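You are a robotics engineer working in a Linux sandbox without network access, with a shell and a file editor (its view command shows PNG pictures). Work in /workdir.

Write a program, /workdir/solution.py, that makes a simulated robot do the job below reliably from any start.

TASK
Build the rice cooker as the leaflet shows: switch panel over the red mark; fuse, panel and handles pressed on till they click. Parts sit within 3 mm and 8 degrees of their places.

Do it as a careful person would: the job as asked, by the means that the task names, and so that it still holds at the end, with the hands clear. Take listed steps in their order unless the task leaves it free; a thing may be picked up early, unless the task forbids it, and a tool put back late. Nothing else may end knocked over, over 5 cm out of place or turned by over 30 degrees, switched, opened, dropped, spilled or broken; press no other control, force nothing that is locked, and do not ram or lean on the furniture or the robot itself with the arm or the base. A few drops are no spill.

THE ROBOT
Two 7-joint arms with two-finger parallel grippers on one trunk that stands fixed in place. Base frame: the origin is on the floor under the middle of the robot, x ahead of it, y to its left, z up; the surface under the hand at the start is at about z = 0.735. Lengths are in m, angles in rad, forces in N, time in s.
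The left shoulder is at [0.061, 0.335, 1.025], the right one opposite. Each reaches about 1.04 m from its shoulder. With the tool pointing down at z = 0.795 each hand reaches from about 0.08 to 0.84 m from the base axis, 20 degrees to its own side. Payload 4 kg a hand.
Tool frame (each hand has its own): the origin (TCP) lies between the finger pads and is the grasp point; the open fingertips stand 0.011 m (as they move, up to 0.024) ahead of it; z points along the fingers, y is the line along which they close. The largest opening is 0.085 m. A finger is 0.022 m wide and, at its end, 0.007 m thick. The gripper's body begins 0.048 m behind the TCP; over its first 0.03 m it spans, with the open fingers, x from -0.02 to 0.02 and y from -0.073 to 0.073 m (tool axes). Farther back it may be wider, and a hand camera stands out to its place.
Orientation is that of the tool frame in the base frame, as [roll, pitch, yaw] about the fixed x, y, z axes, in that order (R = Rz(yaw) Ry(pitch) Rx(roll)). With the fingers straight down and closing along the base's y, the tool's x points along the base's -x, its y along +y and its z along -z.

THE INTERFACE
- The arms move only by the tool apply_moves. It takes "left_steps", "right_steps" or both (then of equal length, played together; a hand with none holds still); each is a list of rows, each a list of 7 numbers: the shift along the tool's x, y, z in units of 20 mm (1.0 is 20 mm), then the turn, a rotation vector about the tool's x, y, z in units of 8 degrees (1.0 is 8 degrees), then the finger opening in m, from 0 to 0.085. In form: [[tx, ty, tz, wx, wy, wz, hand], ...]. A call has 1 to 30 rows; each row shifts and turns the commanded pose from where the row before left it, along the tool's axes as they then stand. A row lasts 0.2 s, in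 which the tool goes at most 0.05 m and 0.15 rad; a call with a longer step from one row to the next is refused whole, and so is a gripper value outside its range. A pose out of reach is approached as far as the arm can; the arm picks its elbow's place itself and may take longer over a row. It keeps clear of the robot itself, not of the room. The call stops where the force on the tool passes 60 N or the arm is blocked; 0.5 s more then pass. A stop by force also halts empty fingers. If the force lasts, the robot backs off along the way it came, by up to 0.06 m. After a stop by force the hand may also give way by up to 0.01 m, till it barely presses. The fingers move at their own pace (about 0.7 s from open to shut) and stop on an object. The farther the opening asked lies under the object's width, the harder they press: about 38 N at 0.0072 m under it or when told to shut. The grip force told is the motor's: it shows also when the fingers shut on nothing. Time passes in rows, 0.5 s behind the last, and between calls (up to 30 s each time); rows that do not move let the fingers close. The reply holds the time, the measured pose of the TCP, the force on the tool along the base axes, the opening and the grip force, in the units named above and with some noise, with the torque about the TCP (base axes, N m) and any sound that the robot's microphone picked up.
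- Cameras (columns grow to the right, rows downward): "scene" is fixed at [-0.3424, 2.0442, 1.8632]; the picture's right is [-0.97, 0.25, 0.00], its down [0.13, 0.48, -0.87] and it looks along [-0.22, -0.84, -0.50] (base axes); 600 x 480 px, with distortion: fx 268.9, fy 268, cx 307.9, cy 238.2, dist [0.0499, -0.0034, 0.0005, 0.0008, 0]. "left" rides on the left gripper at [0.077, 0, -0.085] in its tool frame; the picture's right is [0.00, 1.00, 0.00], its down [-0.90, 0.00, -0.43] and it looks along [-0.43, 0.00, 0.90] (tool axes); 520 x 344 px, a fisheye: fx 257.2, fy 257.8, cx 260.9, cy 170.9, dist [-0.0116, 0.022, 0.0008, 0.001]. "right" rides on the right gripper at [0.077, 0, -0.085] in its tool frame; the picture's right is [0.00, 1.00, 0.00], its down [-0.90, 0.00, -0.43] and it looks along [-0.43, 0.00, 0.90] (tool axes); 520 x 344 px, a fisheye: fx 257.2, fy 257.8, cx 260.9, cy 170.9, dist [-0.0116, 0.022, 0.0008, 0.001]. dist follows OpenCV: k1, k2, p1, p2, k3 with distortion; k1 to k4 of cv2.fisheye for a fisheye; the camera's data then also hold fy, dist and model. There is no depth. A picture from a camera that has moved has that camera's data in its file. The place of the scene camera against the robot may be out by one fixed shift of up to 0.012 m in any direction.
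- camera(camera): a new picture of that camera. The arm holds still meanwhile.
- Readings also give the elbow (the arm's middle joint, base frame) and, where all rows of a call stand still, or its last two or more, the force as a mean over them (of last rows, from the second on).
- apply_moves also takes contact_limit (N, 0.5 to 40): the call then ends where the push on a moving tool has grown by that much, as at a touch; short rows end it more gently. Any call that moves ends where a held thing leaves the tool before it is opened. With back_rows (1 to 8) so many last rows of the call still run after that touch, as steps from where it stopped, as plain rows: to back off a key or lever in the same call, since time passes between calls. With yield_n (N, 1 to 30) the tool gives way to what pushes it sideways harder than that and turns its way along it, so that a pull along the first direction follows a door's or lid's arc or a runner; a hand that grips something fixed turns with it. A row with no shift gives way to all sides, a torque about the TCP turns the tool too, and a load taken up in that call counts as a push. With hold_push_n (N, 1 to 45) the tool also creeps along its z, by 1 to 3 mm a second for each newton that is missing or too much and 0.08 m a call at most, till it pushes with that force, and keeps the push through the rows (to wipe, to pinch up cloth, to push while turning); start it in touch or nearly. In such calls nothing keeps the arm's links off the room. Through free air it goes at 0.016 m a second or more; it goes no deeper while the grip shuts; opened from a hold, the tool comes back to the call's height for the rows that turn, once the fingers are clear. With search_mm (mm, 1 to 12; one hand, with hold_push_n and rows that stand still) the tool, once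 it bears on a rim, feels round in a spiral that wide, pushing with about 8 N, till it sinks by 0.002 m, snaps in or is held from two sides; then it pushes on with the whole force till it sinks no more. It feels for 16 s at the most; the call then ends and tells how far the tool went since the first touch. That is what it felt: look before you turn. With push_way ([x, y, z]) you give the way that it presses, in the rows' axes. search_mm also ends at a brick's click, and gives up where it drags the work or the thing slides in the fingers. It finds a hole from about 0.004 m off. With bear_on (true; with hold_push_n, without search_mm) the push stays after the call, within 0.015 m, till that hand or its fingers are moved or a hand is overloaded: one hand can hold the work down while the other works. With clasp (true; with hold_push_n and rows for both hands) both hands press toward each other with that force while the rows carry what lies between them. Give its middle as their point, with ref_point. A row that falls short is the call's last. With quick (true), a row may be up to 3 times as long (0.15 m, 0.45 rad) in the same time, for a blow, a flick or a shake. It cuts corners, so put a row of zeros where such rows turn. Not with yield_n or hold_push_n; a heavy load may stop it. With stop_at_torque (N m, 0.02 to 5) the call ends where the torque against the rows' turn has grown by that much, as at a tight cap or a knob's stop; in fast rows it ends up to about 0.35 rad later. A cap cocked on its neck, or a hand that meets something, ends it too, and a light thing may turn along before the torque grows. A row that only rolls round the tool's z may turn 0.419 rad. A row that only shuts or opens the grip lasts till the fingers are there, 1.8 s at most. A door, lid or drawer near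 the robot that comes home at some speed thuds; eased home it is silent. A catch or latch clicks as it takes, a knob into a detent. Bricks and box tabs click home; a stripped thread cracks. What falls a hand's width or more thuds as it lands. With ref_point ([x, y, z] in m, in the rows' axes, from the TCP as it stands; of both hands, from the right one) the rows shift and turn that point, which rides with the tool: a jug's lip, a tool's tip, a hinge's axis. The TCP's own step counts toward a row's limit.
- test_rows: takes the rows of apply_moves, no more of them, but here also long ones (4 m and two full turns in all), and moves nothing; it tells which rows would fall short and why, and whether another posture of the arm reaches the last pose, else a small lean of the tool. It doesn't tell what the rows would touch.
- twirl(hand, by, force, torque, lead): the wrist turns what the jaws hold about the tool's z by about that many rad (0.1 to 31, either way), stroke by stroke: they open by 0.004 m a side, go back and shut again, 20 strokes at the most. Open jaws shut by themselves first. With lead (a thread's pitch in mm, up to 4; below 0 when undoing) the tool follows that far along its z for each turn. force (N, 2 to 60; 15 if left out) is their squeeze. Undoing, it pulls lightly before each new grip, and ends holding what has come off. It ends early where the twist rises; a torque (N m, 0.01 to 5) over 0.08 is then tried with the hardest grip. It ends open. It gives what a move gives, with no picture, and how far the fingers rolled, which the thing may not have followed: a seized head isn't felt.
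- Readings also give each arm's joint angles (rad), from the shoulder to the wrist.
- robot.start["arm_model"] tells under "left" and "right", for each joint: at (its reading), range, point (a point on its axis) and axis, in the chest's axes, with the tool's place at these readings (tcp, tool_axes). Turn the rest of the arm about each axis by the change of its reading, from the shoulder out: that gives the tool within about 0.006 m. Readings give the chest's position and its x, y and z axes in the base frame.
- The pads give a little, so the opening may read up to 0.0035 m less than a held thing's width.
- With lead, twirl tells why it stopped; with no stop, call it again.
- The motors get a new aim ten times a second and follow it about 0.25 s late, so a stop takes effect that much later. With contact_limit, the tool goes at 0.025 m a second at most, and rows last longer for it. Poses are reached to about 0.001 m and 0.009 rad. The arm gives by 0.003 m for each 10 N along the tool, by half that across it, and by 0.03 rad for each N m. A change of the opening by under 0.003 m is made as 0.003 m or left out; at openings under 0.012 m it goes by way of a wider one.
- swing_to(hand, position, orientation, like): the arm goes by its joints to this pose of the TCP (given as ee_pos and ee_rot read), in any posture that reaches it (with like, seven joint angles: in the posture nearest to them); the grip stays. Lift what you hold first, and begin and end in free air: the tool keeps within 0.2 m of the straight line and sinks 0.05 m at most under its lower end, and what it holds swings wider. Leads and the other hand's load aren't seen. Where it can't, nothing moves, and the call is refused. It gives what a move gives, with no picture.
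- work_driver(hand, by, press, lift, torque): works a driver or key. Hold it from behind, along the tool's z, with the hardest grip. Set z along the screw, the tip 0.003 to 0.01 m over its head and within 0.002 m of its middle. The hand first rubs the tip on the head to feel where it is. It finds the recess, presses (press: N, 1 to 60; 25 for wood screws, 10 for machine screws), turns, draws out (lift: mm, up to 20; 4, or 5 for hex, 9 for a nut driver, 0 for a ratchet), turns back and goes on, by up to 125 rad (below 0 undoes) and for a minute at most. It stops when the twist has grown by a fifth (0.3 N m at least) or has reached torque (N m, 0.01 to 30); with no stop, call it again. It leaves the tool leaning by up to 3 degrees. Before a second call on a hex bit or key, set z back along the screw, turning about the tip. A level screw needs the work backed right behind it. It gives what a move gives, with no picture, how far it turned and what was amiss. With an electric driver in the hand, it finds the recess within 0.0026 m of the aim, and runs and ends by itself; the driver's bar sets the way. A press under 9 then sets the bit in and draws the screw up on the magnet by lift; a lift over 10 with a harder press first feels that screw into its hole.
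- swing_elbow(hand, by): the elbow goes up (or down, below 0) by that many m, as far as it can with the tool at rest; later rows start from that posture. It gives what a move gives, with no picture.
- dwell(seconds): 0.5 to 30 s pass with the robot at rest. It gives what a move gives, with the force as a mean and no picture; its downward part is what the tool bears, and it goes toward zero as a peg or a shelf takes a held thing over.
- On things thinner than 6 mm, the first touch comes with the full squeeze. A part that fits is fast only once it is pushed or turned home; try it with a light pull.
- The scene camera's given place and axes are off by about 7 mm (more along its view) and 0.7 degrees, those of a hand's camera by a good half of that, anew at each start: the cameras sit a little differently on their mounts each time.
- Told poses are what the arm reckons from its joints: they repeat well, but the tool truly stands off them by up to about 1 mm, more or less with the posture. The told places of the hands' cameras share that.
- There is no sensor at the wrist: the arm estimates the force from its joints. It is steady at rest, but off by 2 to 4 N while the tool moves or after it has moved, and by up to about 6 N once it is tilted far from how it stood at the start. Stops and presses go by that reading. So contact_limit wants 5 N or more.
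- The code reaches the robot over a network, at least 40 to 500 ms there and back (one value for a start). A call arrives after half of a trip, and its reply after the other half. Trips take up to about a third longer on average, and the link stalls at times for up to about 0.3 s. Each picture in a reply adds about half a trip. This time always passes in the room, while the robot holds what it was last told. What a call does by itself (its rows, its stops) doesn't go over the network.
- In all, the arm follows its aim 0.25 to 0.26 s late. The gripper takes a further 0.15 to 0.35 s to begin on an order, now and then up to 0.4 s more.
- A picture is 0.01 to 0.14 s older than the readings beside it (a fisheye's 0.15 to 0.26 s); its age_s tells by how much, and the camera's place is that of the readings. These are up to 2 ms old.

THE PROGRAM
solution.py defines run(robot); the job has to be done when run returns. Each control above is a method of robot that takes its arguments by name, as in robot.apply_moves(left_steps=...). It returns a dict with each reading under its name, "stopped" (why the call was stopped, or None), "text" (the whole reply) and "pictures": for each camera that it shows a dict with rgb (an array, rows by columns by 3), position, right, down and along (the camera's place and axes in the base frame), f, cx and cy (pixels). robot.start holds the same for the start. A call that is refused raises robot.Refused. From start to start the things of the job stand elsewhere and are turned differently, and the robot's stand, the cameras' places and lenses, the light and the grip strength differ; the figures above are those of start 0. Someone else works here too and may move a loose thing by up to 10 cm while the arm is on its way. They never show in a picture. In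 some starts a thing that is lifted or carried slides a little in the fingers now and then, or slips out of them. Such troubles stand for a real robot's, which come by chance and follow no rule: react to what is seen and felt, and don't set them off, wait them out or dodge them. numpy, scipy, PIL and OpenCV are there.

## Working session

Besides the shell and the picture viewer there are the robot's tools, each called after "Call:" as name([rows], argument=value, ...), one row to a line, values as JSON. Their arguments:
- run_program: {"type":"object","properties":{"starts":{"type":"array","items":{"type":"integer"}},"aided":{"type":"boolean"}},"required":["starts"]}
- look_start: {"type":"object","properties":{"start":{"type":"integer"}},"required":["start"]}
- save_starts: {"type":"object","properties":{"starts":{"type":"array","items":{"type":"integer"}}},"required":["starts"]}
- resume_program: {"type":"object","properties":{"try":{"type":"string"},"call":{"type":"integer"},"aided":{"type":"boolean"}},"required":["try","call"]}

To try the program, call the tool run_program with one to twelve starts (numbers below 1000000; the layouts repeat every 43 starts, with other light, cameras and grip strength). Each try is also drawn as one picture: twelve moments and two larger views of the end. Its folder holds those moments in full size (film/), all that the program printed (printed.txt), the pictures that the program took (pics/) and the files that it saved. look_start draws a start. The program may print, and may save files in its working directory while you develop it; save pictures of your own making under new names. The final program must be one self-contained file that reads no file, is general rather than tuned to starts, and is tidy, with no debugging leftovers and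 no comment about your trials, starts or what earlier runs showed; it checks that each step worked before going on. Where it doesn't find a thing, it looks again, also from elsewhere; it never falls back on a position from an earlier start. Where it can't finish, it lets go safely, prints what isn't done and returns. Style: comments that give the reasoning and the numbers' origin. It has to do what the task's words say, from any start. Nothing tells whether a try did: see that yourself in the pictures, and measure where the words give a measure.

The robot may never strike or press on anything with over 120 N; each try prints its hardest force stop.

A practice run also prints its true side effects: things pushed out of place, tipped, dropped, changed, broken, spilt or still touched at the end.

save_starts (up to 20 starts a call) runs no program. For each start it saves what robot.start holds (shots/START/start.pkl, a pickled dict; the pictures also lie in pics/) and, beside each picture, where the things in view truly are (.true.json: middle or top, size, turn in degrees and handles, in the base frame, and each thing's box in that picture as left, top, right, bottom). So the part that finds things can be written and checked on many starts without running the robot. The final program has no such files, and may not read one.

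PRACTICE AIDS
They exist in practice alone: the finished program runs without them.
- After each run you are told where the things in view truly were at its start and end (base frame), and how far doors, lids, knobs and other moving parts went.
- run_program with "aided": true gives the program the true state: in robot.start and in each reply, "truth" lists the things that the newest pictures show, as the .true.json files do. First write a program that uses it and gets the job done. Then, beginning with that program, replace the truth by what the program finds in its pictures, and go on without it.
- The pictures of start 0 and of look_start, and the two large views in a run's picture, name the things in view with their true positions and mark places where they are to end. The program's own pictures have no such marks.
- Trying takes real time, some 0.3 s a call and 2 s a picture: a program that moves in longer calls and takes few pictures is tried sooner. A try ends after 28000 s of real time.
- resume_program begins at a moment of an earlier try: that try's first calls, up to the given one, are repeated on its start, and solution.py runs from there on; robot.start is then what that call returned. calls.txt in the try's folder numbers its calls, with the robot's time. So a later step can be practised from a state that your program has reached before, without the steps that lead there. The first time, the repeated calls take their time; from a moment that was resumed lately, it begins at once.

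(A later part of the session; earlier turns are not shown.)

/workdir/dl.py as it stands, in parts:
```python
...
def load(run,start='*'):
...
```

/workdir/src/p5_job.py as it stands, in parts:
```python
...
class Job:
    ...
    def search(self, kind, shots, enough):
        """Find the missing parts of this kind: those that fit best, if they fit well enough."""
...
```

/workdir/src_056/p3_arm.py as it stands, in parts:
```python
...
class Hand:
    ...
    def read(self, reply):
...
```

Call:
run_program(starts=[375,376,377,378,387,388,389,390,391,392,393,394], aided=true)

```text
start 375: the program ran to its end; ended at 1227 s after 673 calls; force stops 0; side effects: none; picture: runs/057_start375/film.png
truly, at the start (base frame, m): rice cooker base middle [0.634, -0.075, 0.748], turned -90.0 degrees; ceramic post middle [0.449, 0.045, 0.746], turned -25.0 degrees; ceramic post middle [0.382, -0.005, 0.746], turned 176.0 degrees; ceramic post middle [0.422, -0.003, 0.746], turned 8.0 degrees; switch arm middle [0.354, -0.134, 0.739], turned -122.0 degrees; heating plate middle [0.431, 0.188, 0.745], turned 24.0 degrees; pot sensor middle [0.758, -0.185, 0.743], turned 157.0 degrees; rice cooker shell middle [0.673, 0.145, 0.785], turned -94.0 degrees; inner pot middle [0.693, -0.334, 0.78], turned -89.0 degrees; rice cooker lid middle [0.501, -0.349, 0.756], turned -1.0 degrees; thermal fuse middle [0.758, -0.042, 0.743], turned -106.0 degrees; switch panel middle [0.495, -0.125, 0.743], turned -38.0 degrees; side handle middle [0.523, 0.012, 0.744], turned -2.0 degrees; side handle middle [0.522, -0.23, 0.744], turned 174.0 degrees; steel thumb nut middle [0.535, 0.313, 0.741], turned -90.0 degrees; steel thumb nut middle [0.48, 0.313, 0.741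], turned -90.0 degrees
truly, at the end (base frame, m): rice cooker base middle [0.635, -0.075, 0.748], turned -90.0 degrees; heating plate middle [0.635, -0.075, 0.764], turned 31.0 degrees; rice cooker shell middle [0.626, -0.075, 0.801], turned -90.0 degrees; inner pot middle [0.635, -0.075, 0.818], turned -90.0 degrees; rice cooker lid middle [0.636, -0.075, 0.877], turned -1.0 degrees; switch panel middle [0.544, -0.075, 0.787], turned -90.0 degrees; motor end bell middle [0.525, 0.393, 0.754], turned 0.0 degrees; motor stator middle [0.525, 0.478, 0.753], turned 0.0 degrees; steel thumb nut middle [0.48, 0.313, 0.741], turned -90.0 degrees; steel thumb nut middle [0.535, 0.313, 0.741], turned -90.0 degrees; front fan guard middle [0.7, 0.371, 0.754], turned 0.0 degrees; motor rotor middle [0.755, 0.508, 0.8], turned -90.0 degrees; guard cap middle [0.755, 0.581, 0.742], turned -90.0 degrees
end 673 1226 left 0

start 376: the program ran to its end; ended at 1391 s after 746 calls; force stops 0; side effects: none; picture: runs/057_start376/film.png
truly, at the start (base frame, m): rice cooker base middle [0.697, -0.194, 0.748], turned -90.0 degrees; ceramic post middle [0.524, -0.288, 0.746], turned 123.0 degrees; ceramic post middle [0.545, -0.248, 0.746], turned -114.0 degrees; ceramic post middle [0.557, -0.285, 0.746], turned -89.0 degrees; switch arm middle [0.429, -0.255, 0.739], turned -17.0 degrees; sensor spring middle [0.819, -0.207, 0.741], turned -37.0 degrees; heating plate middle [0.514, 0.061, 0.745], turned 162.0 degrees; pot sensor middle [0.734, -0.308, 0.743], turned -5.0 degrees; rice cooker shell middle [0.721, 0.029, 0.785], turned -101.0 degrees; inner pot middle [0.757, -0.447, 0.78], turned -90.0 degrees; rice cooker lid middle [0.569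, -0.481, 0.756], turned -93.0 degrees; thermal fuse middle [0.455, -0.183, 0.741], turned -121.0 degrees; switch panel middle [0.807, -0.318, 0.743], turned 88.0 degrees; side handle middle [0.562, -0.148, 0.744], turned -63.0 degrees; side handle middle [0.582, -0.337, 0.744], turned 7.0 degrees; steel thumb nut middle [0.53, 0.213, 0.741], turned -90.0 degrees
truly, at the end (base frame, m): rice cooker base middle [0.697, -0.194, 0.748], turned -90.0 degrees; rice cooker shell middle [0.687, -0.193, 0.801], turned -89.0 degrees; inner pot middle [0.697, -0.193, 0.818], turned -89.0 degrees; rice cooker lid middle [0.697, -0.194, 0.877], turned -92.0 degrees; switch panel middle [0.605, -0.194, 0.787], turned -89.0 degrees; side handle middle [0.696, -0.099, 0.83], turned -89.0 degrees; side handle middle [0.698, -0.288, 0.83], turned 90.0 degrees; motor end bell middle [0.575, 0.293, 0.754], turned 0.0 degrees; motor stator middle [0.575, 0.378, 0.753], turned 0.0 degrees; front fan guard middle [0.75, 0.271, 0.754], turned 0.0 degrees; motor rotor middle [0.805, 0.408, 0.8], turned -90.0 degrees; guard cap middle [0.805, 0.481, 0.742], turned -90.0 degrees
end 746 1391 left 0

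start 377: the program ran to its end; ended at 1438 s after 850 calls; force stops 0; side effects: none; picture: runs/057_start377/film.png
truly, at the start (base frame, m): rice cooker base middle [0.651, -0.086, 0.748], turned -94.0 degrees; ceramic post middle [0.458, -0.049, 0.746], turned -49.0 degrees; ceramic post middle [0.792, -0.103, 0.746], turned 51.0 degrees; ceramic post middle [0.763, -0.009, 0.746], turned -122.0 degrees; switch arm middle [0.45, -0.227, 0.739], turned -36.0 degrees; sensor spring middle [0.661, -0.253, 0.741], turned -129.0 degrees; heating plate middle [0.559, 0.114, 0.745], turned 141.0 degrees; pot sensor middle [0.789, -0.234, 0.743], turned -125.0 degrees; rice cooker shell middle [0.751, 0.13, 0.785], turned -90.0 degrees; inner pot middle [0.757, -0.365, 0.78], turned -94.0 degrees; rice cooker lid middle [0.526, -0.398, 0.756], turned -140.0 degrees; thermal fuse middle [0.731, -0.222, 0.741], turned -163.0 degrees; switch panel middle [0.571, -0.233, 0.743], turned -171.0 degrees; side handle middle [0.506, -0.15, 0.744], turned -118.0 degrees; side handle middle [0.516, -0.05, 0.744], turned -123.0 degrees; steel thumb nut middle [0.53, 0.313, 0.741], turned -90.0 degrees
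truly, at the end (base frame, m): rice cooker base middle [0.651, -0.086, 0.748], turned -94.0 degrees; heating plate middle [0.652, -0.085, 0.764], turned 146.0 degrees; pot sensor middle [0.651, -0.085, 0.771], turned -128.0 degrees; rice cooker shell middle [0.642, -0.085, 0.801], turned -95.0 degrees; inner pot middle [0.652, -0.087, 0.818], turned -133.0 degrees; rice cooker lid middle [0.652, -0.086, 0.877], turned -145.0 degrees; switch panel middle [0.56, -0.078, 0.787], turned -94.0 degrees; side handle middle [0.644, -0.18, 0.83], turned -95.0 degrees; side handle middle [0.659, 0.008, 0.83], turned -94.0 degrees; motor end bell middle [0.575, 0.393, 0.754], turned 0.0 degrees; motor stator middle [0.575, 0.478, 0.753], turned 0.0 degrees; steel thumb nut middle [0.53, 0.313, 0.741], turned -90.0 degrees; steel thumb nut middle [0.585, 0.313, 0.741], turned -90.0 degrees; front fan guard middle [0.75, 0.371, 0.754], turned 0.0 degrees; motor rotor middle [0.805, 0.508, 0.8], turned -90.0 degrees; guard cap middle [0.805, 0.581, 0.742], turned -90.0 degrees
end 850 1438 left 0

start 378: the program ran to its end; ended at 1309 s after 763 calls; force stops 0; side effects: none; picture: runs/057_start378/film.png
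truly, at the start (base frame, m): rice cooker base middle [0.614, -0.118, 0.748], turned -95.0 degrees; ceramic post middle [0.462, 0.09, 0.746], turned 117.0 degrees; ceramic post middle [0.65, -0.247, 0.746], turned 55.0 degrees; ceramic post middle [0.509, 0.053, 0.746], turned -149.0 degrees; switch arm middle [0.467, -0.203, 0.739], turned 79.0 degrees; sensor spring middle [0.737, -0.196, 0.741], turned 5.0 degrees; heating plate middle [0.364, 0.096, 0.745], turned -100.0 degrees; pot sensor middle [0.746, -0.119, 0.743], turned 67.0 degrees; rice cooker shell middle [0.688, 0.146, 0.785], turned -88.0 degrees; inner pot middle [0.696, -0.365, 0.78], turned -78.0 degrees; rice cooker lid middle [0.482, -0.351, 0.756], turned -61.0 degrees; switch panel middle [0.468, -0.073, 0.743], turned -3.0 degrees; side handle middle [0.461, -0.144, 0.744], turned -52.0 degrees; side handle middle [0.391, -0.064, 0.744], turned -112.0 degrees; steel thumb nut middle [0.535, 0.313, 0.741], turned -90.0 degrees; steel thumb nut middle [0.48, 0.313, 0.741], turned -90.0 degrees
truly, at the end (base frame, m): rice cooker base middle [0.615, -0.118, 0.748], turned -95.0 degrees; rice cooker shell middle [0.607, -0.117, 0.801], turned -95.0 degrees; inner pot middle [0.616, -0.117, 0.818], turned -83.0 degrees; rice cooker lid middle [0.616, -0.117, 0.877], turned -66.0 degrees; switch panel middle [0.525, -0.109, 0.787], turned -95.0 degrees; side handle middle [0.607, -0.212, 0.83], turned -96.0 degrees; motor end bell middle [0.525, 0.393, 0.754], turned 0.0 degrees; motor stator middle [0.525, 0.478, 0.753], turned 0.0 degrees; front fan guard middle [0.7, 0.371, 0.754], turned 0.0 degrees; motor rotor middle [0.755, 0.508, 0.8], turned -90.0 degrees; guard cap middle [0.755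, 0.581, 0.742], turned -90.0 degrees
end 763 1309 left 0

start 387: the program ran to its end; ended at 1211 s after 707 calls; force stops 0; side effects: none; picture: runs/057_start387/film.png
truly, at the start (base frame, m): rice cooker base middle [0.624, -0.098, 0.748], turned -98.0 degrees; ceramic post middle [0.381, 0.036, 0.746], turned 8.0 degrees; ceramic post middle [0.437, 0.021, 0.746], turned 138.0 degrees; ceramic post middle [0.517, -0.238, 0.746], turned 51.0 degrees; switch arm middle [0.391, -0.163, 0.739], turned -162.0 degrees; sensor spring middle [0.651, -0.224, 0.741], turned 68.0 degrees; heating plate middle [0.386, 0.161, 0.745], turned -135.0 degrees; pot sensor middle [0.754, -0.191, 0.743], turned -153.0 degrees; rice cooker shell middle [0.608, 0.115, 0.785], turned -89.0 degrees; inner pot middle [0.715, -0.36, 0.78], turned -90.0 degrees; rice cooker lid middle [0.464, -0.358, 0.756], turned -97.0 degrees; thermal fuse middle [0.753, -0.069, 0.741], turned 67.0 degrees; switch panel middle [0.482, -0.07, 0.743], turned -115.0 degrees; side handle middle [0.373, -0.073, 0.744], turned -145.0 degrees; side handle middle [0.595, -0.263, 0.744], turned -42.0 degrees; steel thumb nut middle [0.48, 0.313, 0.741], turned -90.0 degrees
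truly, at the end (base frame, m): rice cooker base middle [0.625, -0.096, 0.748], turned -97.0 degrees; heating plate middle [0.627, -0.096, 0.764], turned -98.0 degrees; pot sensor middle [0.627, -0.096, 0.771], turned -160.0 degrees; rice cooker shell middle [0.618, -0.095, 0.801], turned -98.0 degrees; inner pot middle [0.628, -0.097, 0.818], turned -97.0 degrees; rice cooker lid middle [0.628, -0.096, 0.877], turned -104.0 degrees; switch panel middle [0.537, -0.084, 0.787], turned -98.0 degrees; side handle middle [0.64, -0.003, 0.83], turned -97.0 degrees; motor end bell middle [0.525, 0.393, 0.754], turned 0.0 degrees; motor stator middle [0.525, 0.478, 0.753], turned 0.0 degrees; front fan guard middle [0.7, 0.371, 0.754], turned 0.0 degrees; motor rotor middle [0.755, 0.508, 0.8], turned -90.0 degrees; guard cap middle [0.755, 0.581, 0.742], turned -90.0 degrees
end 707 1211 left 0

start 388: the program ran to its end; ended at 1603 s after 873 calls; force stops 0; side effects: none; picture: runs/057_start388/film.png
truly, at the start (base frame, m): rice cooker base middle [0.595, -0.164, 0.748], turned 1.0 degrees; ceramic post middle [0.392, -0.033, 0.746], turned 78.0 degrees; ceramic post middle [0.69, -0.047, 0.746], turned 53.0 degrees; ceramic post middle [0.366, -0.095, 0.746], turned 35.0 degrees; switch arm middle [0.547, 0.071, 0.739], turned -54.0 degrees; sensor spring middle [0.592, -0.04, 0.741], turned 89.0 degrees; heating plate middle [0.407, 0.203, 0.745], turned -178.0 degrees; pot sensor middle [0.446, -0.092, 0.743], turned 178.0 degrees; rice cooker shell middle [0.701, 0.13, 0.785], turned -90.0 degrees; inner pot middle [0.707, -0.378, 0.78], turned -94.0 degrees; rice cooker lid middle [0.524, -0.355, 0.756], turned -94.0 degrees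; switch panel middle [0.738, -0.236, 0.743], turned -87.0 degrees; side handle middle [0.464, -0.222, 0.744], turned 87.0 degrees; side handle middle [0.506, 0.007, 0.744], turned 104.0 degrees; steel thumb nut middle [0.48, 0.313, 0.741], turned -90.0 degrees; steel thumb nut middle [0.535, 0.313, 0.741], turned -90.0 degrees
truly, at the end (base frame, m): rice cooker base middle [0.595, -0.163, 0.748], turned 1.0 degrees; switch arm middle [0.596, -0.191, 0.747], turned 1.0 degrees; heating plate middle [0.595, -0.162, 0.764], turned -119.0 degrees; pot sensor middle [0.595, -0.161, 0.771], turned -177.0 degrees; rice cooker shell middle [0.595, -0.171, 0.801], turned 3.0 degrees; inner pot middle [0.595, -0.162, 0.818], turned -91.0 degrees; rice cooker lid middle [0.595, -0.162, 0.877], turned -91.0 degrees; switch panel middle [0.599, -0.253, 0.787], turned 3.0 degrees; side handle middle [0.689, -0.158, 0.83], turned 3.0 degrees; side handle middle [0.5, -0.167, 0.83], turned -177.0 degrees; motor end bell middle [0.525, 0.393, 0.754], turned 0.0 degrees; motor stator middle [0.525, 0.478, 0.753], turned 0.0 degrees; steel thumb nut middle [0.48, 0.313, 0.741], turned -90.0 degrees; front fan guard middle [0.7, 0.371, 0.754], turned 0.0 degrees; motor rotor middle [0.755, 0.508, 0.8], turned -90.0 degrees; guard cap middle [0.755, 0.581, 0.742], turned -90.0 degrees
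end 873 1603 left 0

start 389: the program ran to its end; ended at 1480 s after 778 calls; force stops 0; side effects: none; picture: runs/057_start389/film.png
truly, at the start (base frame, m): rice cooker base middle [0.635, -0.089, 0.748], turned -86.0 degrees; ceramic post middle [0.405, 0.075, 0.746], turned 158.0 degrees; ceramic post middle [0.752, -0.171, 0.746], turned 128.0 degrees; switch arm middle [0.49, -0.24, 0.739], turned -2.0 degrees; sensor spring middle [0.683, -0.223, 0.741], turned 172.0 degrees; heating plate middle [0.471, 0.179, 0.745], turned -178.0 degrees; pot sensor middle [0.373, -0.185, 0.743], turned -18.0 degrees; rice cooker shell middle [0.675, 0.123, 0.785], turned -88.0 degrees; inner pot middle [0.715, -0.384, 0.78], turned -90.0 degrees; rice cooker lid middle [0.465, -0.403, 0.756], turned 152.0 degrees; thermal fuse middle [0.447, 0.047, 0.741], turned -175.0 degrees; switch panel middle [0.547, -0.223, 0.743], turned -95.0 degrees; side handle middle [0.751, -0.247, 0.744], turned -133.0 degrees; side handle middle [0.44, -0.154, 0.744], turned 139.0 degrees; steel thumb nut middle [0.535, 0.313, 0.741], turned -90.0 degrees; steel thumb nut middle [0.48, 0.313, 0.741], turned -90.0 degrees
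truly, at the end (base frame, m): rice cooker base middle [0.635, -0.089, 0.748], turned -86.0 degrees; heating plate middle [0.636, -0.089, 0.764], turned 154.0 degrees; pot sensor middle [0.636, -0.089, 0.771], turned -18.0 degrees; rice cooker shell middle [0.628, -0.09, 0.801], turned -86.0 degrees; rice cooker lid middle [0.637, -0.089, 0.877], turned 156.0 degrees; switch panel middle [0.546, -0.095, 0.787], turned -85.0 degrees; side handle middle [0.63, 0.005, 0.83], turned 94.0 degrees; motor end bell middle [0.525, 0.393, 0.754], turned 0.0 degrees; motor stator middle [0.525, 0.478, 0.753], turned 0.0 degrees; front fan guard middle [0.7, 0.371, 0.754], turned 0.0 degrees; motor rotor middle [0.755, 0.508, 0.8], turned -90.0 degrees; guard cap middle [0.755, 0.581, 0.742], turned -90.0 degrees
end 778 1480 left 0

start 390: the program ran to its end; ended at 1282 s after 725 calls; force stops 0; side effects: none; picture: runs/057_start390/film.png
truly, at the start (base frame, m): rice cooker base middle [0.605, -0.081, 0.748], turned -96.0 degrees; ceramic post middle [0.447, -0.1, 0.746], turned 25.0 degrees; ceramic post middle [0.332, -0.259, 0.746], turned 54.0 degrees; ceramic post middle [0.48, -0.181, 0.746], turned 170.0 degrees; switch arm middle [0.358, -0.116, 0.739], turned -62.0 degrees; sensor spring middle [0.683, -0.25, 0.741], turned 24.0 degrees; heating plate middle [0.341, 0.12, 0.745], turned 111.0 degrees; pot sensor middle [0.433, -0.219, 0.743], turned 137.0 degrees; rice cooker shell middle [0.685, 0.155, 0.785], turned -82.0 degrees; inner pot middle [0.711, -0.359, 0.78], turned -89.0 degrees; rice cooker lid middle [0.528, -0.36, 0.756], turned -90.0 degrees; thermal fuse middle [0.732, -0.108, 0.741], turned -44.0 degrees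; switch panel middle [0.658, -0.202, 0.763], turned 2.0 degrees; side handle middle [0.733, -0.179, 0.744], turned -162.0 degrees; side handle middle [0.547, -0.218, 0.744], turned -99.0 degrees; steel thumb nut middle [0.535, 0.313, 0.741], turned -90.0 degrees
truly, at the end (base frame, m): rice cooker base middle [0.607, -0.08, 0.748], turned -96.0 degrees; heating plate middle [0.607, -0.08, 0.764], turned 144.0 degrees; pot sensor middle [0.607, -0.079, 0.771], turned 132.0 degrees; rice cooker shell middle [0.598, -0.079, 0.801], turned -96.0 degrees; inner pot middle [0.608, -0.081, 0.818], turned -95.0 degrees; rice cooker lid middle [0.608, -0.08, 0.877], turned -96.0 degrees; switch panel middle [0.516, -0.07, 0.787], turned -96.0 degrees; side handle middle [0.597, -0.174, 0.83], turned -97.0 degrees; motor end bell middle [0.525, 0.393, 0.754], turned 0.0 degrees; motor stator middle [0.525, 0.478, 0.753], turned 0.0 degrees; steel thumb nut middle [0.48, 0.313, 0.741], turned -90.0 degrees; steel thumb nut middle [0.535, 0.313, 0.741], turned -90.0 degrees; front fan guard middle [0.7, 0.371, 0.754], turned 0.0 degrees; motor rotor middle [0.755, 0.508, 0.8], turned -90.0 degrees; guard cap middle [0.755, 0.581, 0.742], turned -90.0 degrees
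end 725 1282 left 0

start 391: the program ran to its end; ended at 1659 s after 829 calls; force stops 0; side effects: none; picture: runs/057_start391/film.png
truly, at the start (base frame, m): rice cooker base middle [0.659, -0.142, 0.748], turned -96.0 degrees; ceramic post middle [0.605, -0.006, 0.746], turned 8.0 degrees; ceramic post middle [0.523, -0.007, 0.746], turned -91.0 degrees; ceramic post middle [0.455, -0.049, 0.746], turned -43.0 degrees; switch arm middle [0.44, -0.19, 0.739], turned -30.0 degrees; heating plate middle [0.508, 0.124, 0.745], turned -146.0 degrees; pot sensor middle [0.81, -0.295, 0.743], turned 108.0 degrees; rice cooker shell middle [0.751, 0.08, 0.785], turned -90.0 degrees; inner pot middle [0.738, -0.428, 0.78], turned -95.0 degrees; rice cooker lid middle [0.463, -0.388, 0.756], turned -140.0 degrees; thermal fuse middle [0.799, -0.067, 0.741], turned -113.0 degrees; switch panel middle [0.517, -0.215, 0.743], turned 54.0 degrees; side handle middle [0.527, -0.118, 0.744], turned -25.0 degrees; side handle middle [0.732, -0.288, 0.744], turned 139.0 degrees; steel thumb nut middle [0.53, 0.263, 0.741], turned -90.0 degrees; steel thumb nut middle [0.585, 0.263, 0.741], turned -90.0 degrees
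truly, at the end (base frame, m): rice cooker base middle [0.659, -0.142, 0.748], turned -96.0 degrees; rice cooker shell middle [0.65, -0.142, 0.801], turned -97.0 degrees; inner pot middle [0.659, -0.143, 0.818], turned -102.0 degrees; rice cooker lid middle [0.659, -0.143, 0.877], turned -146.0 degrees; switch panel middle [0.568, -0.132, 0.787], turned -97.0 degrees; side handle middle [0.671, -0.049, 0.83], turned 84.0 degrees; motor end bell middle [0.575, 0.343, 0.754], turned 0.0 degrees; motor stator middle [0.575, 0.428, 0.753], turned 0.0 degrees; steel thumb nut middle [0.53, 0.263, 0.741], turned -90.0 degrees; steel thumb nut middle [0.585, 0.263, 0.741], turned -90.0 degrees; front fan guard middle [0.75, 0.321, 0.754], turned 0.0 degrees; motor rotor middle [0.805, 0.458, 0.8], turned -90.0 degrees; guard cap middle [0.805, 0.531, 0.742], turned -90.0 degrees
end 829 1659 left 0

start 392: the program ran to its end; ended at 1349 s after 729 calls; force stops 0; side effects: none; picture: runs/057_start392/film.png
truly, at the start (base frame, m): rice cooker base middle [0.605, -0.098, 0.748], turned -90.0 degrees; ceramic post middle [0.44, -0.114, 0.746], turned 84.0 degrees; ceramic post middle [0.575, -0.228, 0.746], turned 152.0 degrees; ceramic post middle [0.45, 0.055, 0.746], turned 47.0 degrees; switch arm middle [0.364, -0.139, 0.739], turned 25.0 degrees; sensor spring middle [0.724, -0.014, 0.741], turned -44.0 degrees; heating plate middle [0.445, 0.185, 0.745], turned -67.0 degrees; rice cooker shell middle [0.693, 0.14, 0.785], turned -91.0 degrees; inner pot middle [0.708, -0.368, 0.78], turned -91.0 degrees; rice cooker lid middle [0.354, -0.349, 0.756], turned 92.0 degrees; thermal fuse middle [0.536, 0.035, 0.741], turned 4.0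 degrees; switch panel middle [0.72, -0.236, 0.743], turned 137.0 degrees; side handle middle [0.435, -0.018, 0.744], turned 13.0 degrees; side handle middle [0.508, -0.222, 0.744], turned -63.0 degrees; steel thumb nut middle [0.48, 0.313, 0.741], turned -90.0 degrees; steel thumb nut middle [0.535, 0.313, 0.741], turned -90.0 degrees
truly, at the end (base frame, m): rice cooker base middle [0.605, -0.099, 0.748], turned -90.0 degrees; heating plate middle [0.606, -0.098, 0.764], turned -91.0 degrees; rice cooker shell middle [0.597, -0.098, 0.801], turned -91.0 degrees; inner pot middle [0.607, -0.098, 0.818], turned -93.0 degrees; rice cooker lid middle [0.606, -0.099, 0.877], turned 91.0 degrees; switch panel middle [0.515, -0.096, 0.787], turned -92.0 degrees; motor end bell middle [0.525, 0.393, 0.754], turned 0.0 degrees; motor stator middle [0.525, 0.478, 0.753], turned 0.0 degrees; steel thumb nut middle [0.535, 0.313, 0.741], turned -90.0 degrees; front fan guard middle [0.7, 0.371, 0.754], turned 0.0 degrees; motor rotor middle [0.755, 0.508, 0.8], turned -90.0 degrees; guard cap middle [0.755, 0.581, 0.742], turned -90.0 degrees
end 729 1349 left 0

start 393: the program ran to its end; ended at 1951 s after 957 calls; force stops 0; side effects: none; picture: runs/057_start393/film.png
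truly, at the start (base frame, m): rice cooker base middle [0.614, -0.105, 0.748], turned -90.0 degrees; ceramic post middle [0.508, -0.083, 0.746], turned 165.0 degrees; ceramic post middle [0.388, -0.126, 0.746], turned -87.0 degrees; ceramic post middle [0.734, -0.249, 0.746], turned 50.0 degrees; switch arm middle [0.477, -0.192, 0.739], turned -114.0 degrees; sensor spring middle [0.408, -0.022, 0.741], turned -162.0 degrees; heating plate middle [0.474, 0.191, 0.745], turned 12.0 degrees; pot sensor middle [0.746, -0.088, 0.743], turned 18.0 degrees; rice cooker shell middle [0.679, 0.161, 0.785], turned -86.0 degrees; inner pot middle [0.687, -0.376, 0.78], turned -97.0 degrees; rice cooker lid middle [0.427, -0.351, 0.756], turned 137.0 degrees; thermal fuse middle [0.615, 0.018, 0.741], turned 176.0 degrees; switch panel middle [0.681, -0.244, 0.743], turned 167.0 degrees; side handle middle [0.458, 0.05, 0.744], turned 78.0 degrees; side handle middle [0.603, -0.24, 0.744], turned 120.0 degrees; steel thumb nut middle [0.48, 0.313, 0.741], turned -90.0 degrees
truly, at the end (base frame, m): rice cooker base middle [0.615, -0.105, 0.748], turned -90.0 degrees; rice cooker shell middle [0.607, -0.105, 0.801], turned -91.0 degrees; inner pot middle [0.616, -0.105, 0.818], turned -99.0 degrees; rice cooker lid middle [0.616, -0.106, 0.877], turned 136.0 degrees; switch panel middle [0.525, -0.103, 0.787], turned -90.0 degrees; side handle middle [0.614, -0.199, 0.83], turned 88.0 degrees; motor end bell middle [0.525, 0.393, 0.754], turned 0.0 degrees; motor stator middle [0.525, 0.478, 0.753], turned 0.0 degrees; front fan guard middle [0.7, 0.371, 0.754], turned 0.0 degrees; motor rotor middle [0.755, 0.508, 0.8], turned -90.0 degrees; guard cap middle [0.755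, 0.581, 0.742], turned -90.0 degrees
end 957 1951 left 0

start 394: the program ran to its end; ended at 1316 s after 784 calls; force stops 0; side effects: none; picture: runs/057_start394/film.png
truly, at the start (base frame, m): rice cooker base middle [0.614, -0.105, 0.748], turned -90.0 degrees; ceramic post middle [0.4, 0.104, 0.746], turned -19.0 degrees; ceramic post middle [0.545, 0.109, 0.746], turned 28.0 degrees; ceramic post middle [0.72, 0.018, 0.746], turned -148.0 degrees; switch arm middle [0.485, -0.126, 0.739], turned -6.0 degrees; sensor spring middle [0.663, -0.218, 0.741], turned 94.0 degrees; heating plate middle [0.503, 0.209, 0.745], turned 171.0 degrees; pot sensor middle [0.518, -0.227, 0.743], turned -114.0 degrees; rice cooker shell middle [0.69, 0.159, 0.785], turned -90.0 degrees; inner pot middle [0.692, -0.365, 0.78], turned -102.0 degrees; rice cooker lid middle [0.343, -0.298, 0.756], turned -139.0 degrees; thermal fuse middle [0.76, -0.129, 0.741], turned -133.0 degrees; switch panel middle [0.768, -0.234, 0.743], turned -92.0 degrees; side handle middle [0.484, 0.048, 0.744], turned 127.0 degrees; side handle middle [0.416, -0.092, 0.744], turned 1.0 degrees; steel thumb nut middle [0.48, 0.313, 0.741], turned -90.0 degrees
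truly, at the end (base frame, m): rice cooker base middle [0.615, -0.105, 0.748], turned -90.0 degrees; heating plate middle [0.616, -0.104, 0.764], turned 150.0 degrees; rice cooker shell middle [0.607, -0.105, 0.801], turned -89.0 degrees; inner pot middle [0.616, -0.104, 0.818], turned -100.0 degrees; rice cooker lid middle [0.616, -0.104, 0.877], turned -93.0 degrees; switch panel middle [0.525, -0.107, 0.787], turned -89.0 degrees; side handle middle [0.614, -0.01, 0.83], turned 91.0 degrees; side handle middle [0.618, -0.199, 0.83], turned -90.0 degrees; motor end bell middle [0.525, 0.393, 0.754], turned 0.0 degrees; motor stator middle [0.525, 0.478, 0.753], turned 0.0 degrees; steel thumb nut middle [0.535, 0.313, 0.741], turned -90.0 degrees; front fan guard middle [0.7, 0.371, 0.754], turned 0.0 degrees; motor rotor middle [0.755, 0.508, 0.8], turned -90.0 degrees; guard cap middle [0.755, 0.581, 0.742], turned -90.0 degrees
end 784 1316 left 0
```

```bash
cd /workdir && cat fin.py && python fin.py 57; grep -n "plate\|centre" runs/057_start387/dev.txt | cut -c1-150 | tail -32; for f in runs/057_start*/dev.txt; do echo -n "$(echo $f | cut -d/ -f2) "; grep "looking again" $f | cut -c1-50 | tr '\n' '|'; echo; done | cut -c1-260
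```

```text
# exact end offsets from the aided truth: each part's axis against the base's
import sys,glob,pickle,numpy as np
for a in sys.argv[1:]:
  run,_,st=a.partition(':')
  for d in sorted(glob.glob(f'/workdir/runs/{int(run):03d}_start{st or "*"}')):
    L=pickle.load(open(d+'/log.pkl','rb')); last={}
    for name,kw,r in L:
        if name=='camera':
            for t in r.get('truth') or []: last[t['name']]=t
    if 'rice cooker base' not in last: continue
    b=np.array(last['rice cooker base']['centre']); out=[]
    for n in ('heating plate','pot sensor','rice cooker shell','inner pot','rice cooker lid'):
        t=last[n]; c=np.array(t['centre'])
        if 'shell' in n:
            y=np.radians(t['yaw']); c=c+.0095*np.array([-np.sin(y),np.cos(y),0])
        out.append(f"{n.split()[-1]} {np.round((c-b)[:2]*1000,1)} {np.linalg.norm((c-b)[:2])*1000:.1f}")
    print(d.split('/')[-1],' | '.join(out))
057_start375 plate [0. 0.] 0.0 | sensor [0. 0.] 0.0 | shell [0.5 0. ] 0.5 | pot [0. 0.] 0.0 | lid [1. 0.] 1.0
057_start376 plate [0. 1.] 1.0 | sensor [0. 1.] 1.0 | shell [-0.5  1.2] 1.3 | pot [0. 1.] 1.0 | lid [0. 0.] 0.0
057_start377 plate [1. 1.] 1.4 | sensor [0. 1.] 1.0 | shell [0.5 0.2] 0.5 | pot [ 1. -1.] 1.4 | lid [1. 0.] 1.0
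057_start378 plate [1. 1.] 1.4 | sensor [0. 1.] 1.0 | shell [1.5 0.2] 1.5 | pot [1. 1.] 1.4 | lid [1. 1.] 1.4
057_start387 plate [2. 0.] 2.0 | sensor [2. 0.] 2.0 | shell [ 2.4 -0.3] 2.4 | pot [ 3. -1.] 3.2 | lid [3. 0.] 3.0
057_start388 plate [0. 1.] 1.0 | sensor [0. 2.] 2.0 | shell [-0.5  1.5] 1.6 | pot [0. 1.] 1.0 | lid [0. 1.] 1.0
057_start389 plate [1. 0.] 1.0 | sensor [1. 0.] 1.0 | shell [ 2.5 -0.3] 2.5 | pot [2. 0.] 2.0 | lid [2. 0.] 2.0
057_start390 plate [0. 0.] 0.0 | sensor [0. 1.] 1.0 | shell [0.4 0. ] 0.4 | pot [ 1. -1.] 1.4 | lid [1. 0.] 1.0
057_start391 plate [0. 0.] 0.0 | sensor [1. 0.] 1.0 | shell [ 0.4 -1.2] 1.2 | pot [ 0. -1.] 1.0 | lid [ 0. -1.] 1.0
057_start392 plate [1. 1.] 1.4 | sensor [2. 1.] 2.2 | shell [1.5 0.8] 1.7 | pot [2. 1.] 2.2 | lid [1. 0.] 1.0
057_start393 plate [1. 0.] 1.0 | sensor [1. 0.] 1.0 | shell [ 1.5 -0.2] 1.5 | pot [1. 0.] 1.0 | lid [ 1. -1.] 1.4
057_start394 plate [1. 1.] 1.4 | sensor [1. 0.] 1.0 | shell [1.5 0.2] 1.5 | pot [1. 1.] 1.4 | lid [1. 1.] 1.4
5:   still heating plate [  0.92 870.  ]
95:[263] t=472 heating plate SEAT right w52 [386. 161. 744.] h90 l0 -> [625. -98. 755.] h128 l0
97:  [270] loose plate 0.74/175 d[-0.3  0.9  0. ] r[0.  0.  0.2] | t-e [ 0.3 -0.7  0.5] tilt 0
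98:  [275] load plate 0.85/126 d[-0.   0.1  0.6] r[ 0.3 -0.1 -0. ] | t-e [ 0.2  0.7 -0.8] tilt 0
99:  [280] load plate 0.86/127 d[ 0.2 -0.1  0. ] r[-0.3  0.3  0. ] | t-e [ 0.7  0.3 -0.1] tilt 0
103:  [287] seat plate 0.83/185 d[ 0.5 -0.1  0. ] r[ 0.   0.  -0.3] | t-e [-0.5 -0.3 -0.2] tilt 0
152:  [396] host plate 0.97/176 d[ 0.6 -0.4  0. ] r[0.  0.  0.1] | t-e [-0.3 -0.  -0.2] tilt 0
155:  [401] host plate 0.96/185 d[-0.3 -0.   0. ] r[ 0.   0.  -0.1] | t-e [-0.   0.  -0.2] tilt 0
156:  centre shell [-0.3 -1.1] [-0.4 -0.2] [-0.3 -0.7]
173:  [438] host plate 0.98/182 d[0.8 1.8 0. ] r[0.  0.  0.3] | t-e [-0.8  0.2 -0.2] tilt 0
176:  [443] host plate 0.96/174 d[-0.3 -0.4  0. ] r[ 0.  0. -0.] | t-e [-0.5  0.6 -0.2] tilt 0
177:  centre shell [ 0.1 -1.5] [-0.  -0.7] [ 0.  -1.1]
192:  [481] host plate 0.95/179 d[0.5 0.3 0. ] r[ 0.   0.  -0.1] | t-e [-1.   0.3 -0.2] tilt 0
195:  [486] host plate 0.97/174 d[-0.6 -0.6  0. ] r[0. 0. 0.] | t-e [-0.4  0.9 -0.2] tilt 0
196:  centre shell [-0.4 -0.3] [-0.9  0.3] [-0.6  0. ]
227:  [561] host plate 0.97/172 d[1.  0.8 0. ] r[ 0.   0.  -0.2] | t-e [-0.4  0.1 -0.2] tilt 0
230:  [566] host plate 0.97/173 d[-0.8 -0.6  0. ] r[0. 0. 0.] | t-e [ 0.4  0.7 -0.2] tilt 0
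231:  centre shell [-0.2 -0.1] [-0.6  0.5] [-0.4  0.2]
249:  centre inner pot [-3.3  1.1] [-3.2  0.6] [-3.3  0.8]
259:  centre inner pot [-0.7  0.5] [-0.7 -0.4] [-0.7  0.1]
277:  centre lid [-1.1  0. ] [-1.  -0.8] [-1.1 -0.4]
287:  centre lid [1.3 1. ] [1.1 0.3] [1.2 0.6]
297:  centre lid [0.1 0.5] [-0.1 -0.5] [-0. -0.]
057_start375 
057_start376 
057_start377 the inner pot has slipped out of the fingers; look|the inner pot has slipped out of the fingers; look|
057_start378 the heating plate is not where it was; looking aga|
057_start387 
057_start388 the fingers did not close on the thermal fuse; loo|the shell is not where it was; looking again|
057_start389 the ceramic post is not where it was; looking agai|
057_start390 the shell is not where it was; looking again|
057_start391 the ceramic post is not where it was; looking agai|
057_start392 
057_start393 the shell is not where it was; looking again|the switch panel has slipped out of the fingers; l|the right hand has no clear way; looking again|the right hand has no clear way; looking again|
057_start394 
```

```bash
cd /workdir && cat > t114.py <<'EOF'
import sys,glob,pickle,numpy as np
R=[]
for run in (49,50,51,52,53,54,56,57):
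  for d in sorted(glob.glob(f'/workdir/runs/{int(run):03d}_start*')):
    try: L=pickle.load(open(d+'/log.pkl','rb'))
    except Exception: continue
    last={}
    for name,kw,r in L:
        if name=='camera':
            for t in r.get('truth') or []: last[t['name']]=t
    B=last['rice cooker base'];b=np.array(B['centre']); row=[np.radians(B['yaw'])]
    if abs(last['rice cooker lid']['centre'][2]-0.877)>0.002: continue
    for n in ('heating plate','pot sensor','rice cooker shell','inner pot','rice cooker lid'):
        t=last[n]; c=np.array(t['centre'])
        if 'shell' in n:
            y=np.radians(t['yaw']); c=c+.0095*np.array([-np.sin(y),np.cos(y),0])
        row+=list((c-b)[:2]*1000)
    R.append(row)
R=np.array(R);pickle.dump(R,open('offs.pkl','wb'))
y=R[:,0];n=len(R);print(n)
# offset = world bias + base-frame bias
A=np.zeros((2*n,4));A[0::2,0]=1;A[1::2,1]=1
A[0::2,2]=np.cos(y);A[1::2,2]=np.sin(y);A[0::2,3]=-np.sin(y);A[1::2,3]=np.cos(y)
for i,nm in enumerate(('plate','sensor','shell','pot','lid')):
    v=R[:,1+2*i:3+2*i].ravel();c=np.linalg.lstsq(A,v,rcond=None)[0];res=v-A@c
    print(nm,np.round(c,2),'sd',np.round(res.reshape(-1,2).std(0),2),'max',np.round(np.sort(np.linalg.norm(R[:,1+2*i:3+2*i]-0.5*np.c_[-np.sin(y),np.cos(y)],axis=1))[-5:],1))
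EOF
python t114.py
```

```text
86
plate [ 0.04  0.21 -0.06  0.72] sd [0.56 0.45] max [1.5 1.5 1.5 1.8 1.8]
sensor [0.02 0.36 0.12 0.78] sd [0.72 0.67] max [1.8 1.8 1.9 2.  2.5]
shell [-0.12  0.11 -0.04  1.15] sd [0.75 0.6 ] max [1.6 1.9 2.  2.  2.1]
pot [ 0.   -0.13 -0.18  0.86] sd [0.69 0.66] max [1.8 1.8 1.8 2.1 2.7]
lid [-0.06 -0.08 -0.18  0.98] sd [0.81 0.64] max [1.8 1.9 2.  2.5 2.5]
```

```bash
cd /workdir && grep -n -B5 -A5 "pot has slipped" runs/057_start377/dev.txt | cut -c1-200; echo; grep -n -B7 -A3 "no clear way" runs/057_start393/dev.txt | cut -c1-200
```

```text
285-  [656] host shell 0.89/434 d[-0.5 -0.   0. ] r[0.  0.  0.1] | t-e [0.3 0.4 0. ] tilt 0
286-  check  (2)
287-  [662] loose pot 0.89/235 d[-0.7 -0.6  0. ] r[0. 0. 0.] | t-e [ 0.7 -0.1  0.3] tilt 0
288-  [667] load pot 0.88/186 d[-0.   0.5 -0.1] r[-0.5 -0.  -0. ] | t-e [-0.2  0.6  0.2] tilt 0
289-    [668] apply_moves stopped in row 3 (right hand): the held thing left the tool; the commanded pose is now the measured one {'heard': 'thud', 'open': (0.0847, 0.0)}
290:the inner pot has slipped out of the fingers; looking again
291-  [690] still shell 0.83/1708 d[ 0.3 -0.1  0. ] r[ 0.   0.  -0.1] | t-e [-0.1  0.5  0. ] tilt 0
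292-   still lid [  0.91 657.  ]
293-  search inner pot [(0.89, 687, -349, 780, 0), (0.37, 654, -89, 819, 0)]
294-  found inner pot 0.89 [ 687. -349.  780.] [0. 0. 1.]
295-  check  (0)
--
303-  check  (0)
304-  [707] host shell 0.86/389 d[-1.1  0.5  0. ] r[ 0.   0.  -0.3] | t-e [0.9 0.1 0. ] tilt 0
305-  check  (1)
306-  [714] loose pot 0.89/235 d[-0.5  0.2  0. ] r[0. 0. 0.] | t-e [ 0.9 -1.1  0.3] tilt 0
307-    [718] apply_moves stopped in row 8 (right hand): the held thing left the tool; the commanded pose is now the measured one {'open': (0.0847, 0.0)}
308:the inner pot has slipped out of the fingers; looking again
309-  [739] still shell 0.76/2000 d[1.2 0.1 0. ] r[0.  0.  0.2] | t-e [-0.3  0.1  0. ] tilt 0
310-   still lid [  0.83 493.  ]
311-  search inner pot [(0.86, 690, -351, 780, 0), (0.28, 647, -87, 819, 0)]
312-  found inner pot 0.86 [ 690. -351.  780.] [0. 0. 1.]
313-  check  (0)

264-    mark [0. 1. 0.] [-0. -0. -1.] 11.3 0.01
265-    mark [0. 0. 1.] [-0. -0. -1.] 10.6 1.08
266-  faces True z agree 1.0 y agree 1.0
267-[617] t=1270 switch panel down right w46 [376. -42. 743.] h144 l35 -> [360. -10. 735.] h120 l55
268-  check  (2)
269-  [627] loose panel 0.88/64 d[-0.9 -0.3  0. ] r[ 0.  -0.  -0.4] | t-e [0.7 0.4 0. ] tilt 90
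270-  [632] load panel 0.92/64 d[-0.4  0.2  1.2] r[-0.8  0.6 -0.1] | t-e [ 0.6 -0.5 -0.8] tilt 90
271:the right hand has no clear way; looking again
272-   still inner pot [  0.84 810.  ]
273-   still lid [  0.9 639. ]
274-  [661] still shell 0.80/1353 d[-0.1  1.   0. ] r[0. 0. 0.] | t-e [ 0.7 -0.5  0. ] tilt 0
--
301-    mark [0. 0. 1.] [-0. -1. -0.] 12.7 0.05
302-    mark [0. 0. 1.] [-0. -0. -1.] 10.6 1.09
303-  faces True z agree 1.0 y agree 1.0
304-[696] t=1441 switch panel down right w46 [375. -42. 743.] h144 l40 -> [360. -10. 735.] h120 l50
305-  check  (2)
306-  [705] loose panel 0.94/64 d[ 0.3 -0.   0. ] r[ 0.  0. -1.] | t-e [ 0.7 -0.1  0. ] tilt 90
307-  [710] load panel 0.91/64 d[-0.2 -0.1  0.2] r[ 0.3  1.6 -0.2] | t-e [0.6 0.4 0.4] tilt 90
308:the right hand has no clear way; looking again
309-   still inner pot [  0.85 683.  ]
310-   still lid [  0.88 680.  ]
311-  [741] still shell 0.82/1710 d[-0.2  1.   0. ] r[ 0.  0. -0.] | t-e [ 0.7 -0.5  0. ] tilt 0
```

```bash
cd /workdir && grep -n "load pot\|load shell\|load plate" runs/057_start377/dev.txt | cut -c1-200; python - <<'EOF'
import pickle,numpy as np,glob
for d in sorted(glob.glob('runs/05[67]_start*')):
    L=pickle.load(open(d+'/log.pkl','rb'))
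    t=open(d+'/dev.txt').read()
    import re
    m=re.search(r'\[(\d+)\] load pot',t)
    if not m: continue
    c=int(m[1]); r=L[c-1][2]
    side='right' if r['right_opening']<0.02 else 'left'
    print(d[-3:],side,r[side+'_grip_force'],r[side+'_opening'],r[side+'_ft_force'],t.count('slipped'))
EOF
```

```text
86:  [241] load plate 0.83/126 d[-0.3  0.2  0.7] r[ 0.  -0.4  0. ] | t-e [ 0.3 -0.  -1.1] tilt 0
87:  [246] load plate 0.91/127 d[ 0.3  0.1 -0.2] r[-0.3  0.3  0. ] | t-e [ 0.7  0.2 -0.5] tilt 1
145:  [371] load shell 0.86/312 d[-0.6 -0.1  1.1] r[ 0.2 -0.2  0.2] | t-e [ 0.3 -0.7 -1. ] tilt 1
146:  [376] load shell 0.86/312 d[-0.  -0.1  0.3] r[0.1 0.  0. ] | t-e [ 0.6 -0.4 -1. ] tilt 0
288:  [667] load pot 0.88/186 d[-0.   0.5 -0.1] r[-0.5 -0.  -0. ] | t-e [-0.2  0.6  0.2] tilt 0
325:  [767] load pot 0.94/187 d[-0.1  0.8 -0.7] r[-0.9  0.1  0. ] | t-e [-0.4  0.9  0.6] tilt 1
326:  [772] load pot 0.81/191 d[ 0.6 -4.   7.1] r[3.9 0.6 0. ] | t-e [-0.1  0.3  0.6] tilt 4
363 right 28.6 0.0079 [0.4, 0.2, -2.3] 0
364 right 35.1 0.008 [-0.7, 0.1, 0.8] 3
365 right 33.8 0.0081 [0.3, -1.2, -1.3] 0
366 right 32.8 0.008 [0.2, 4.3, -3.1] 0
367 right 37.3 0.0079 [-0.8, 0.3, -2.5] 0
368 right 31.8 0.0081 [-0.2, -0.5, -2.7] 0
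369 right 30.7 0.008 [-2.8, 0.0, -4.2] 1
370 right 29.1 0.008 [0.2, -0.2, -1.5] 2
371 right 33.7 0.0076 [-0.7, -2.7, -4.1] 0
372 right 40.1 0.0073 [2.1, 0.6, -3.0] 0
373 right 25.5 0.008 [-2.8, -1.8, -0.9] 0
374 right 30.2 0.008 [0.8, 0.1, -0.7] 0
375 right 35.5 0.008 [-1.8, 2.1, -1.9] 0
376 right 23.9 0.0081 [0.1, 1.3, -1.0] 0
377 right 41.9 0.008 [1.4, -0.2, 0.4] 2
378 right 24.6 0.008 [0.7, 0.5, -3.6] 0
387 right 31.8 0.0081 [0.0, 0.0, -2.2] 0
388 right 24.9 0.0081 [1.9, -0.4, -2.2] 0
389 right 32.9 0.0081 [0.3, -0.8, -2.5] 0
390 right 44.7 0.0081 [-0.1, 0.8, -1.2] 0
391 right 34.9 0.0076 [1.2, 1.6, -2.4] 0
392 right 43.4 0.0081 [-0.4, -0.8, -2.8] 0
393 right 28.4 0.0072 [-1.9, 0.2, -1.0] 1
394 right 29.7 0.0082 [0.0, 0.9, -0.3] 0
```

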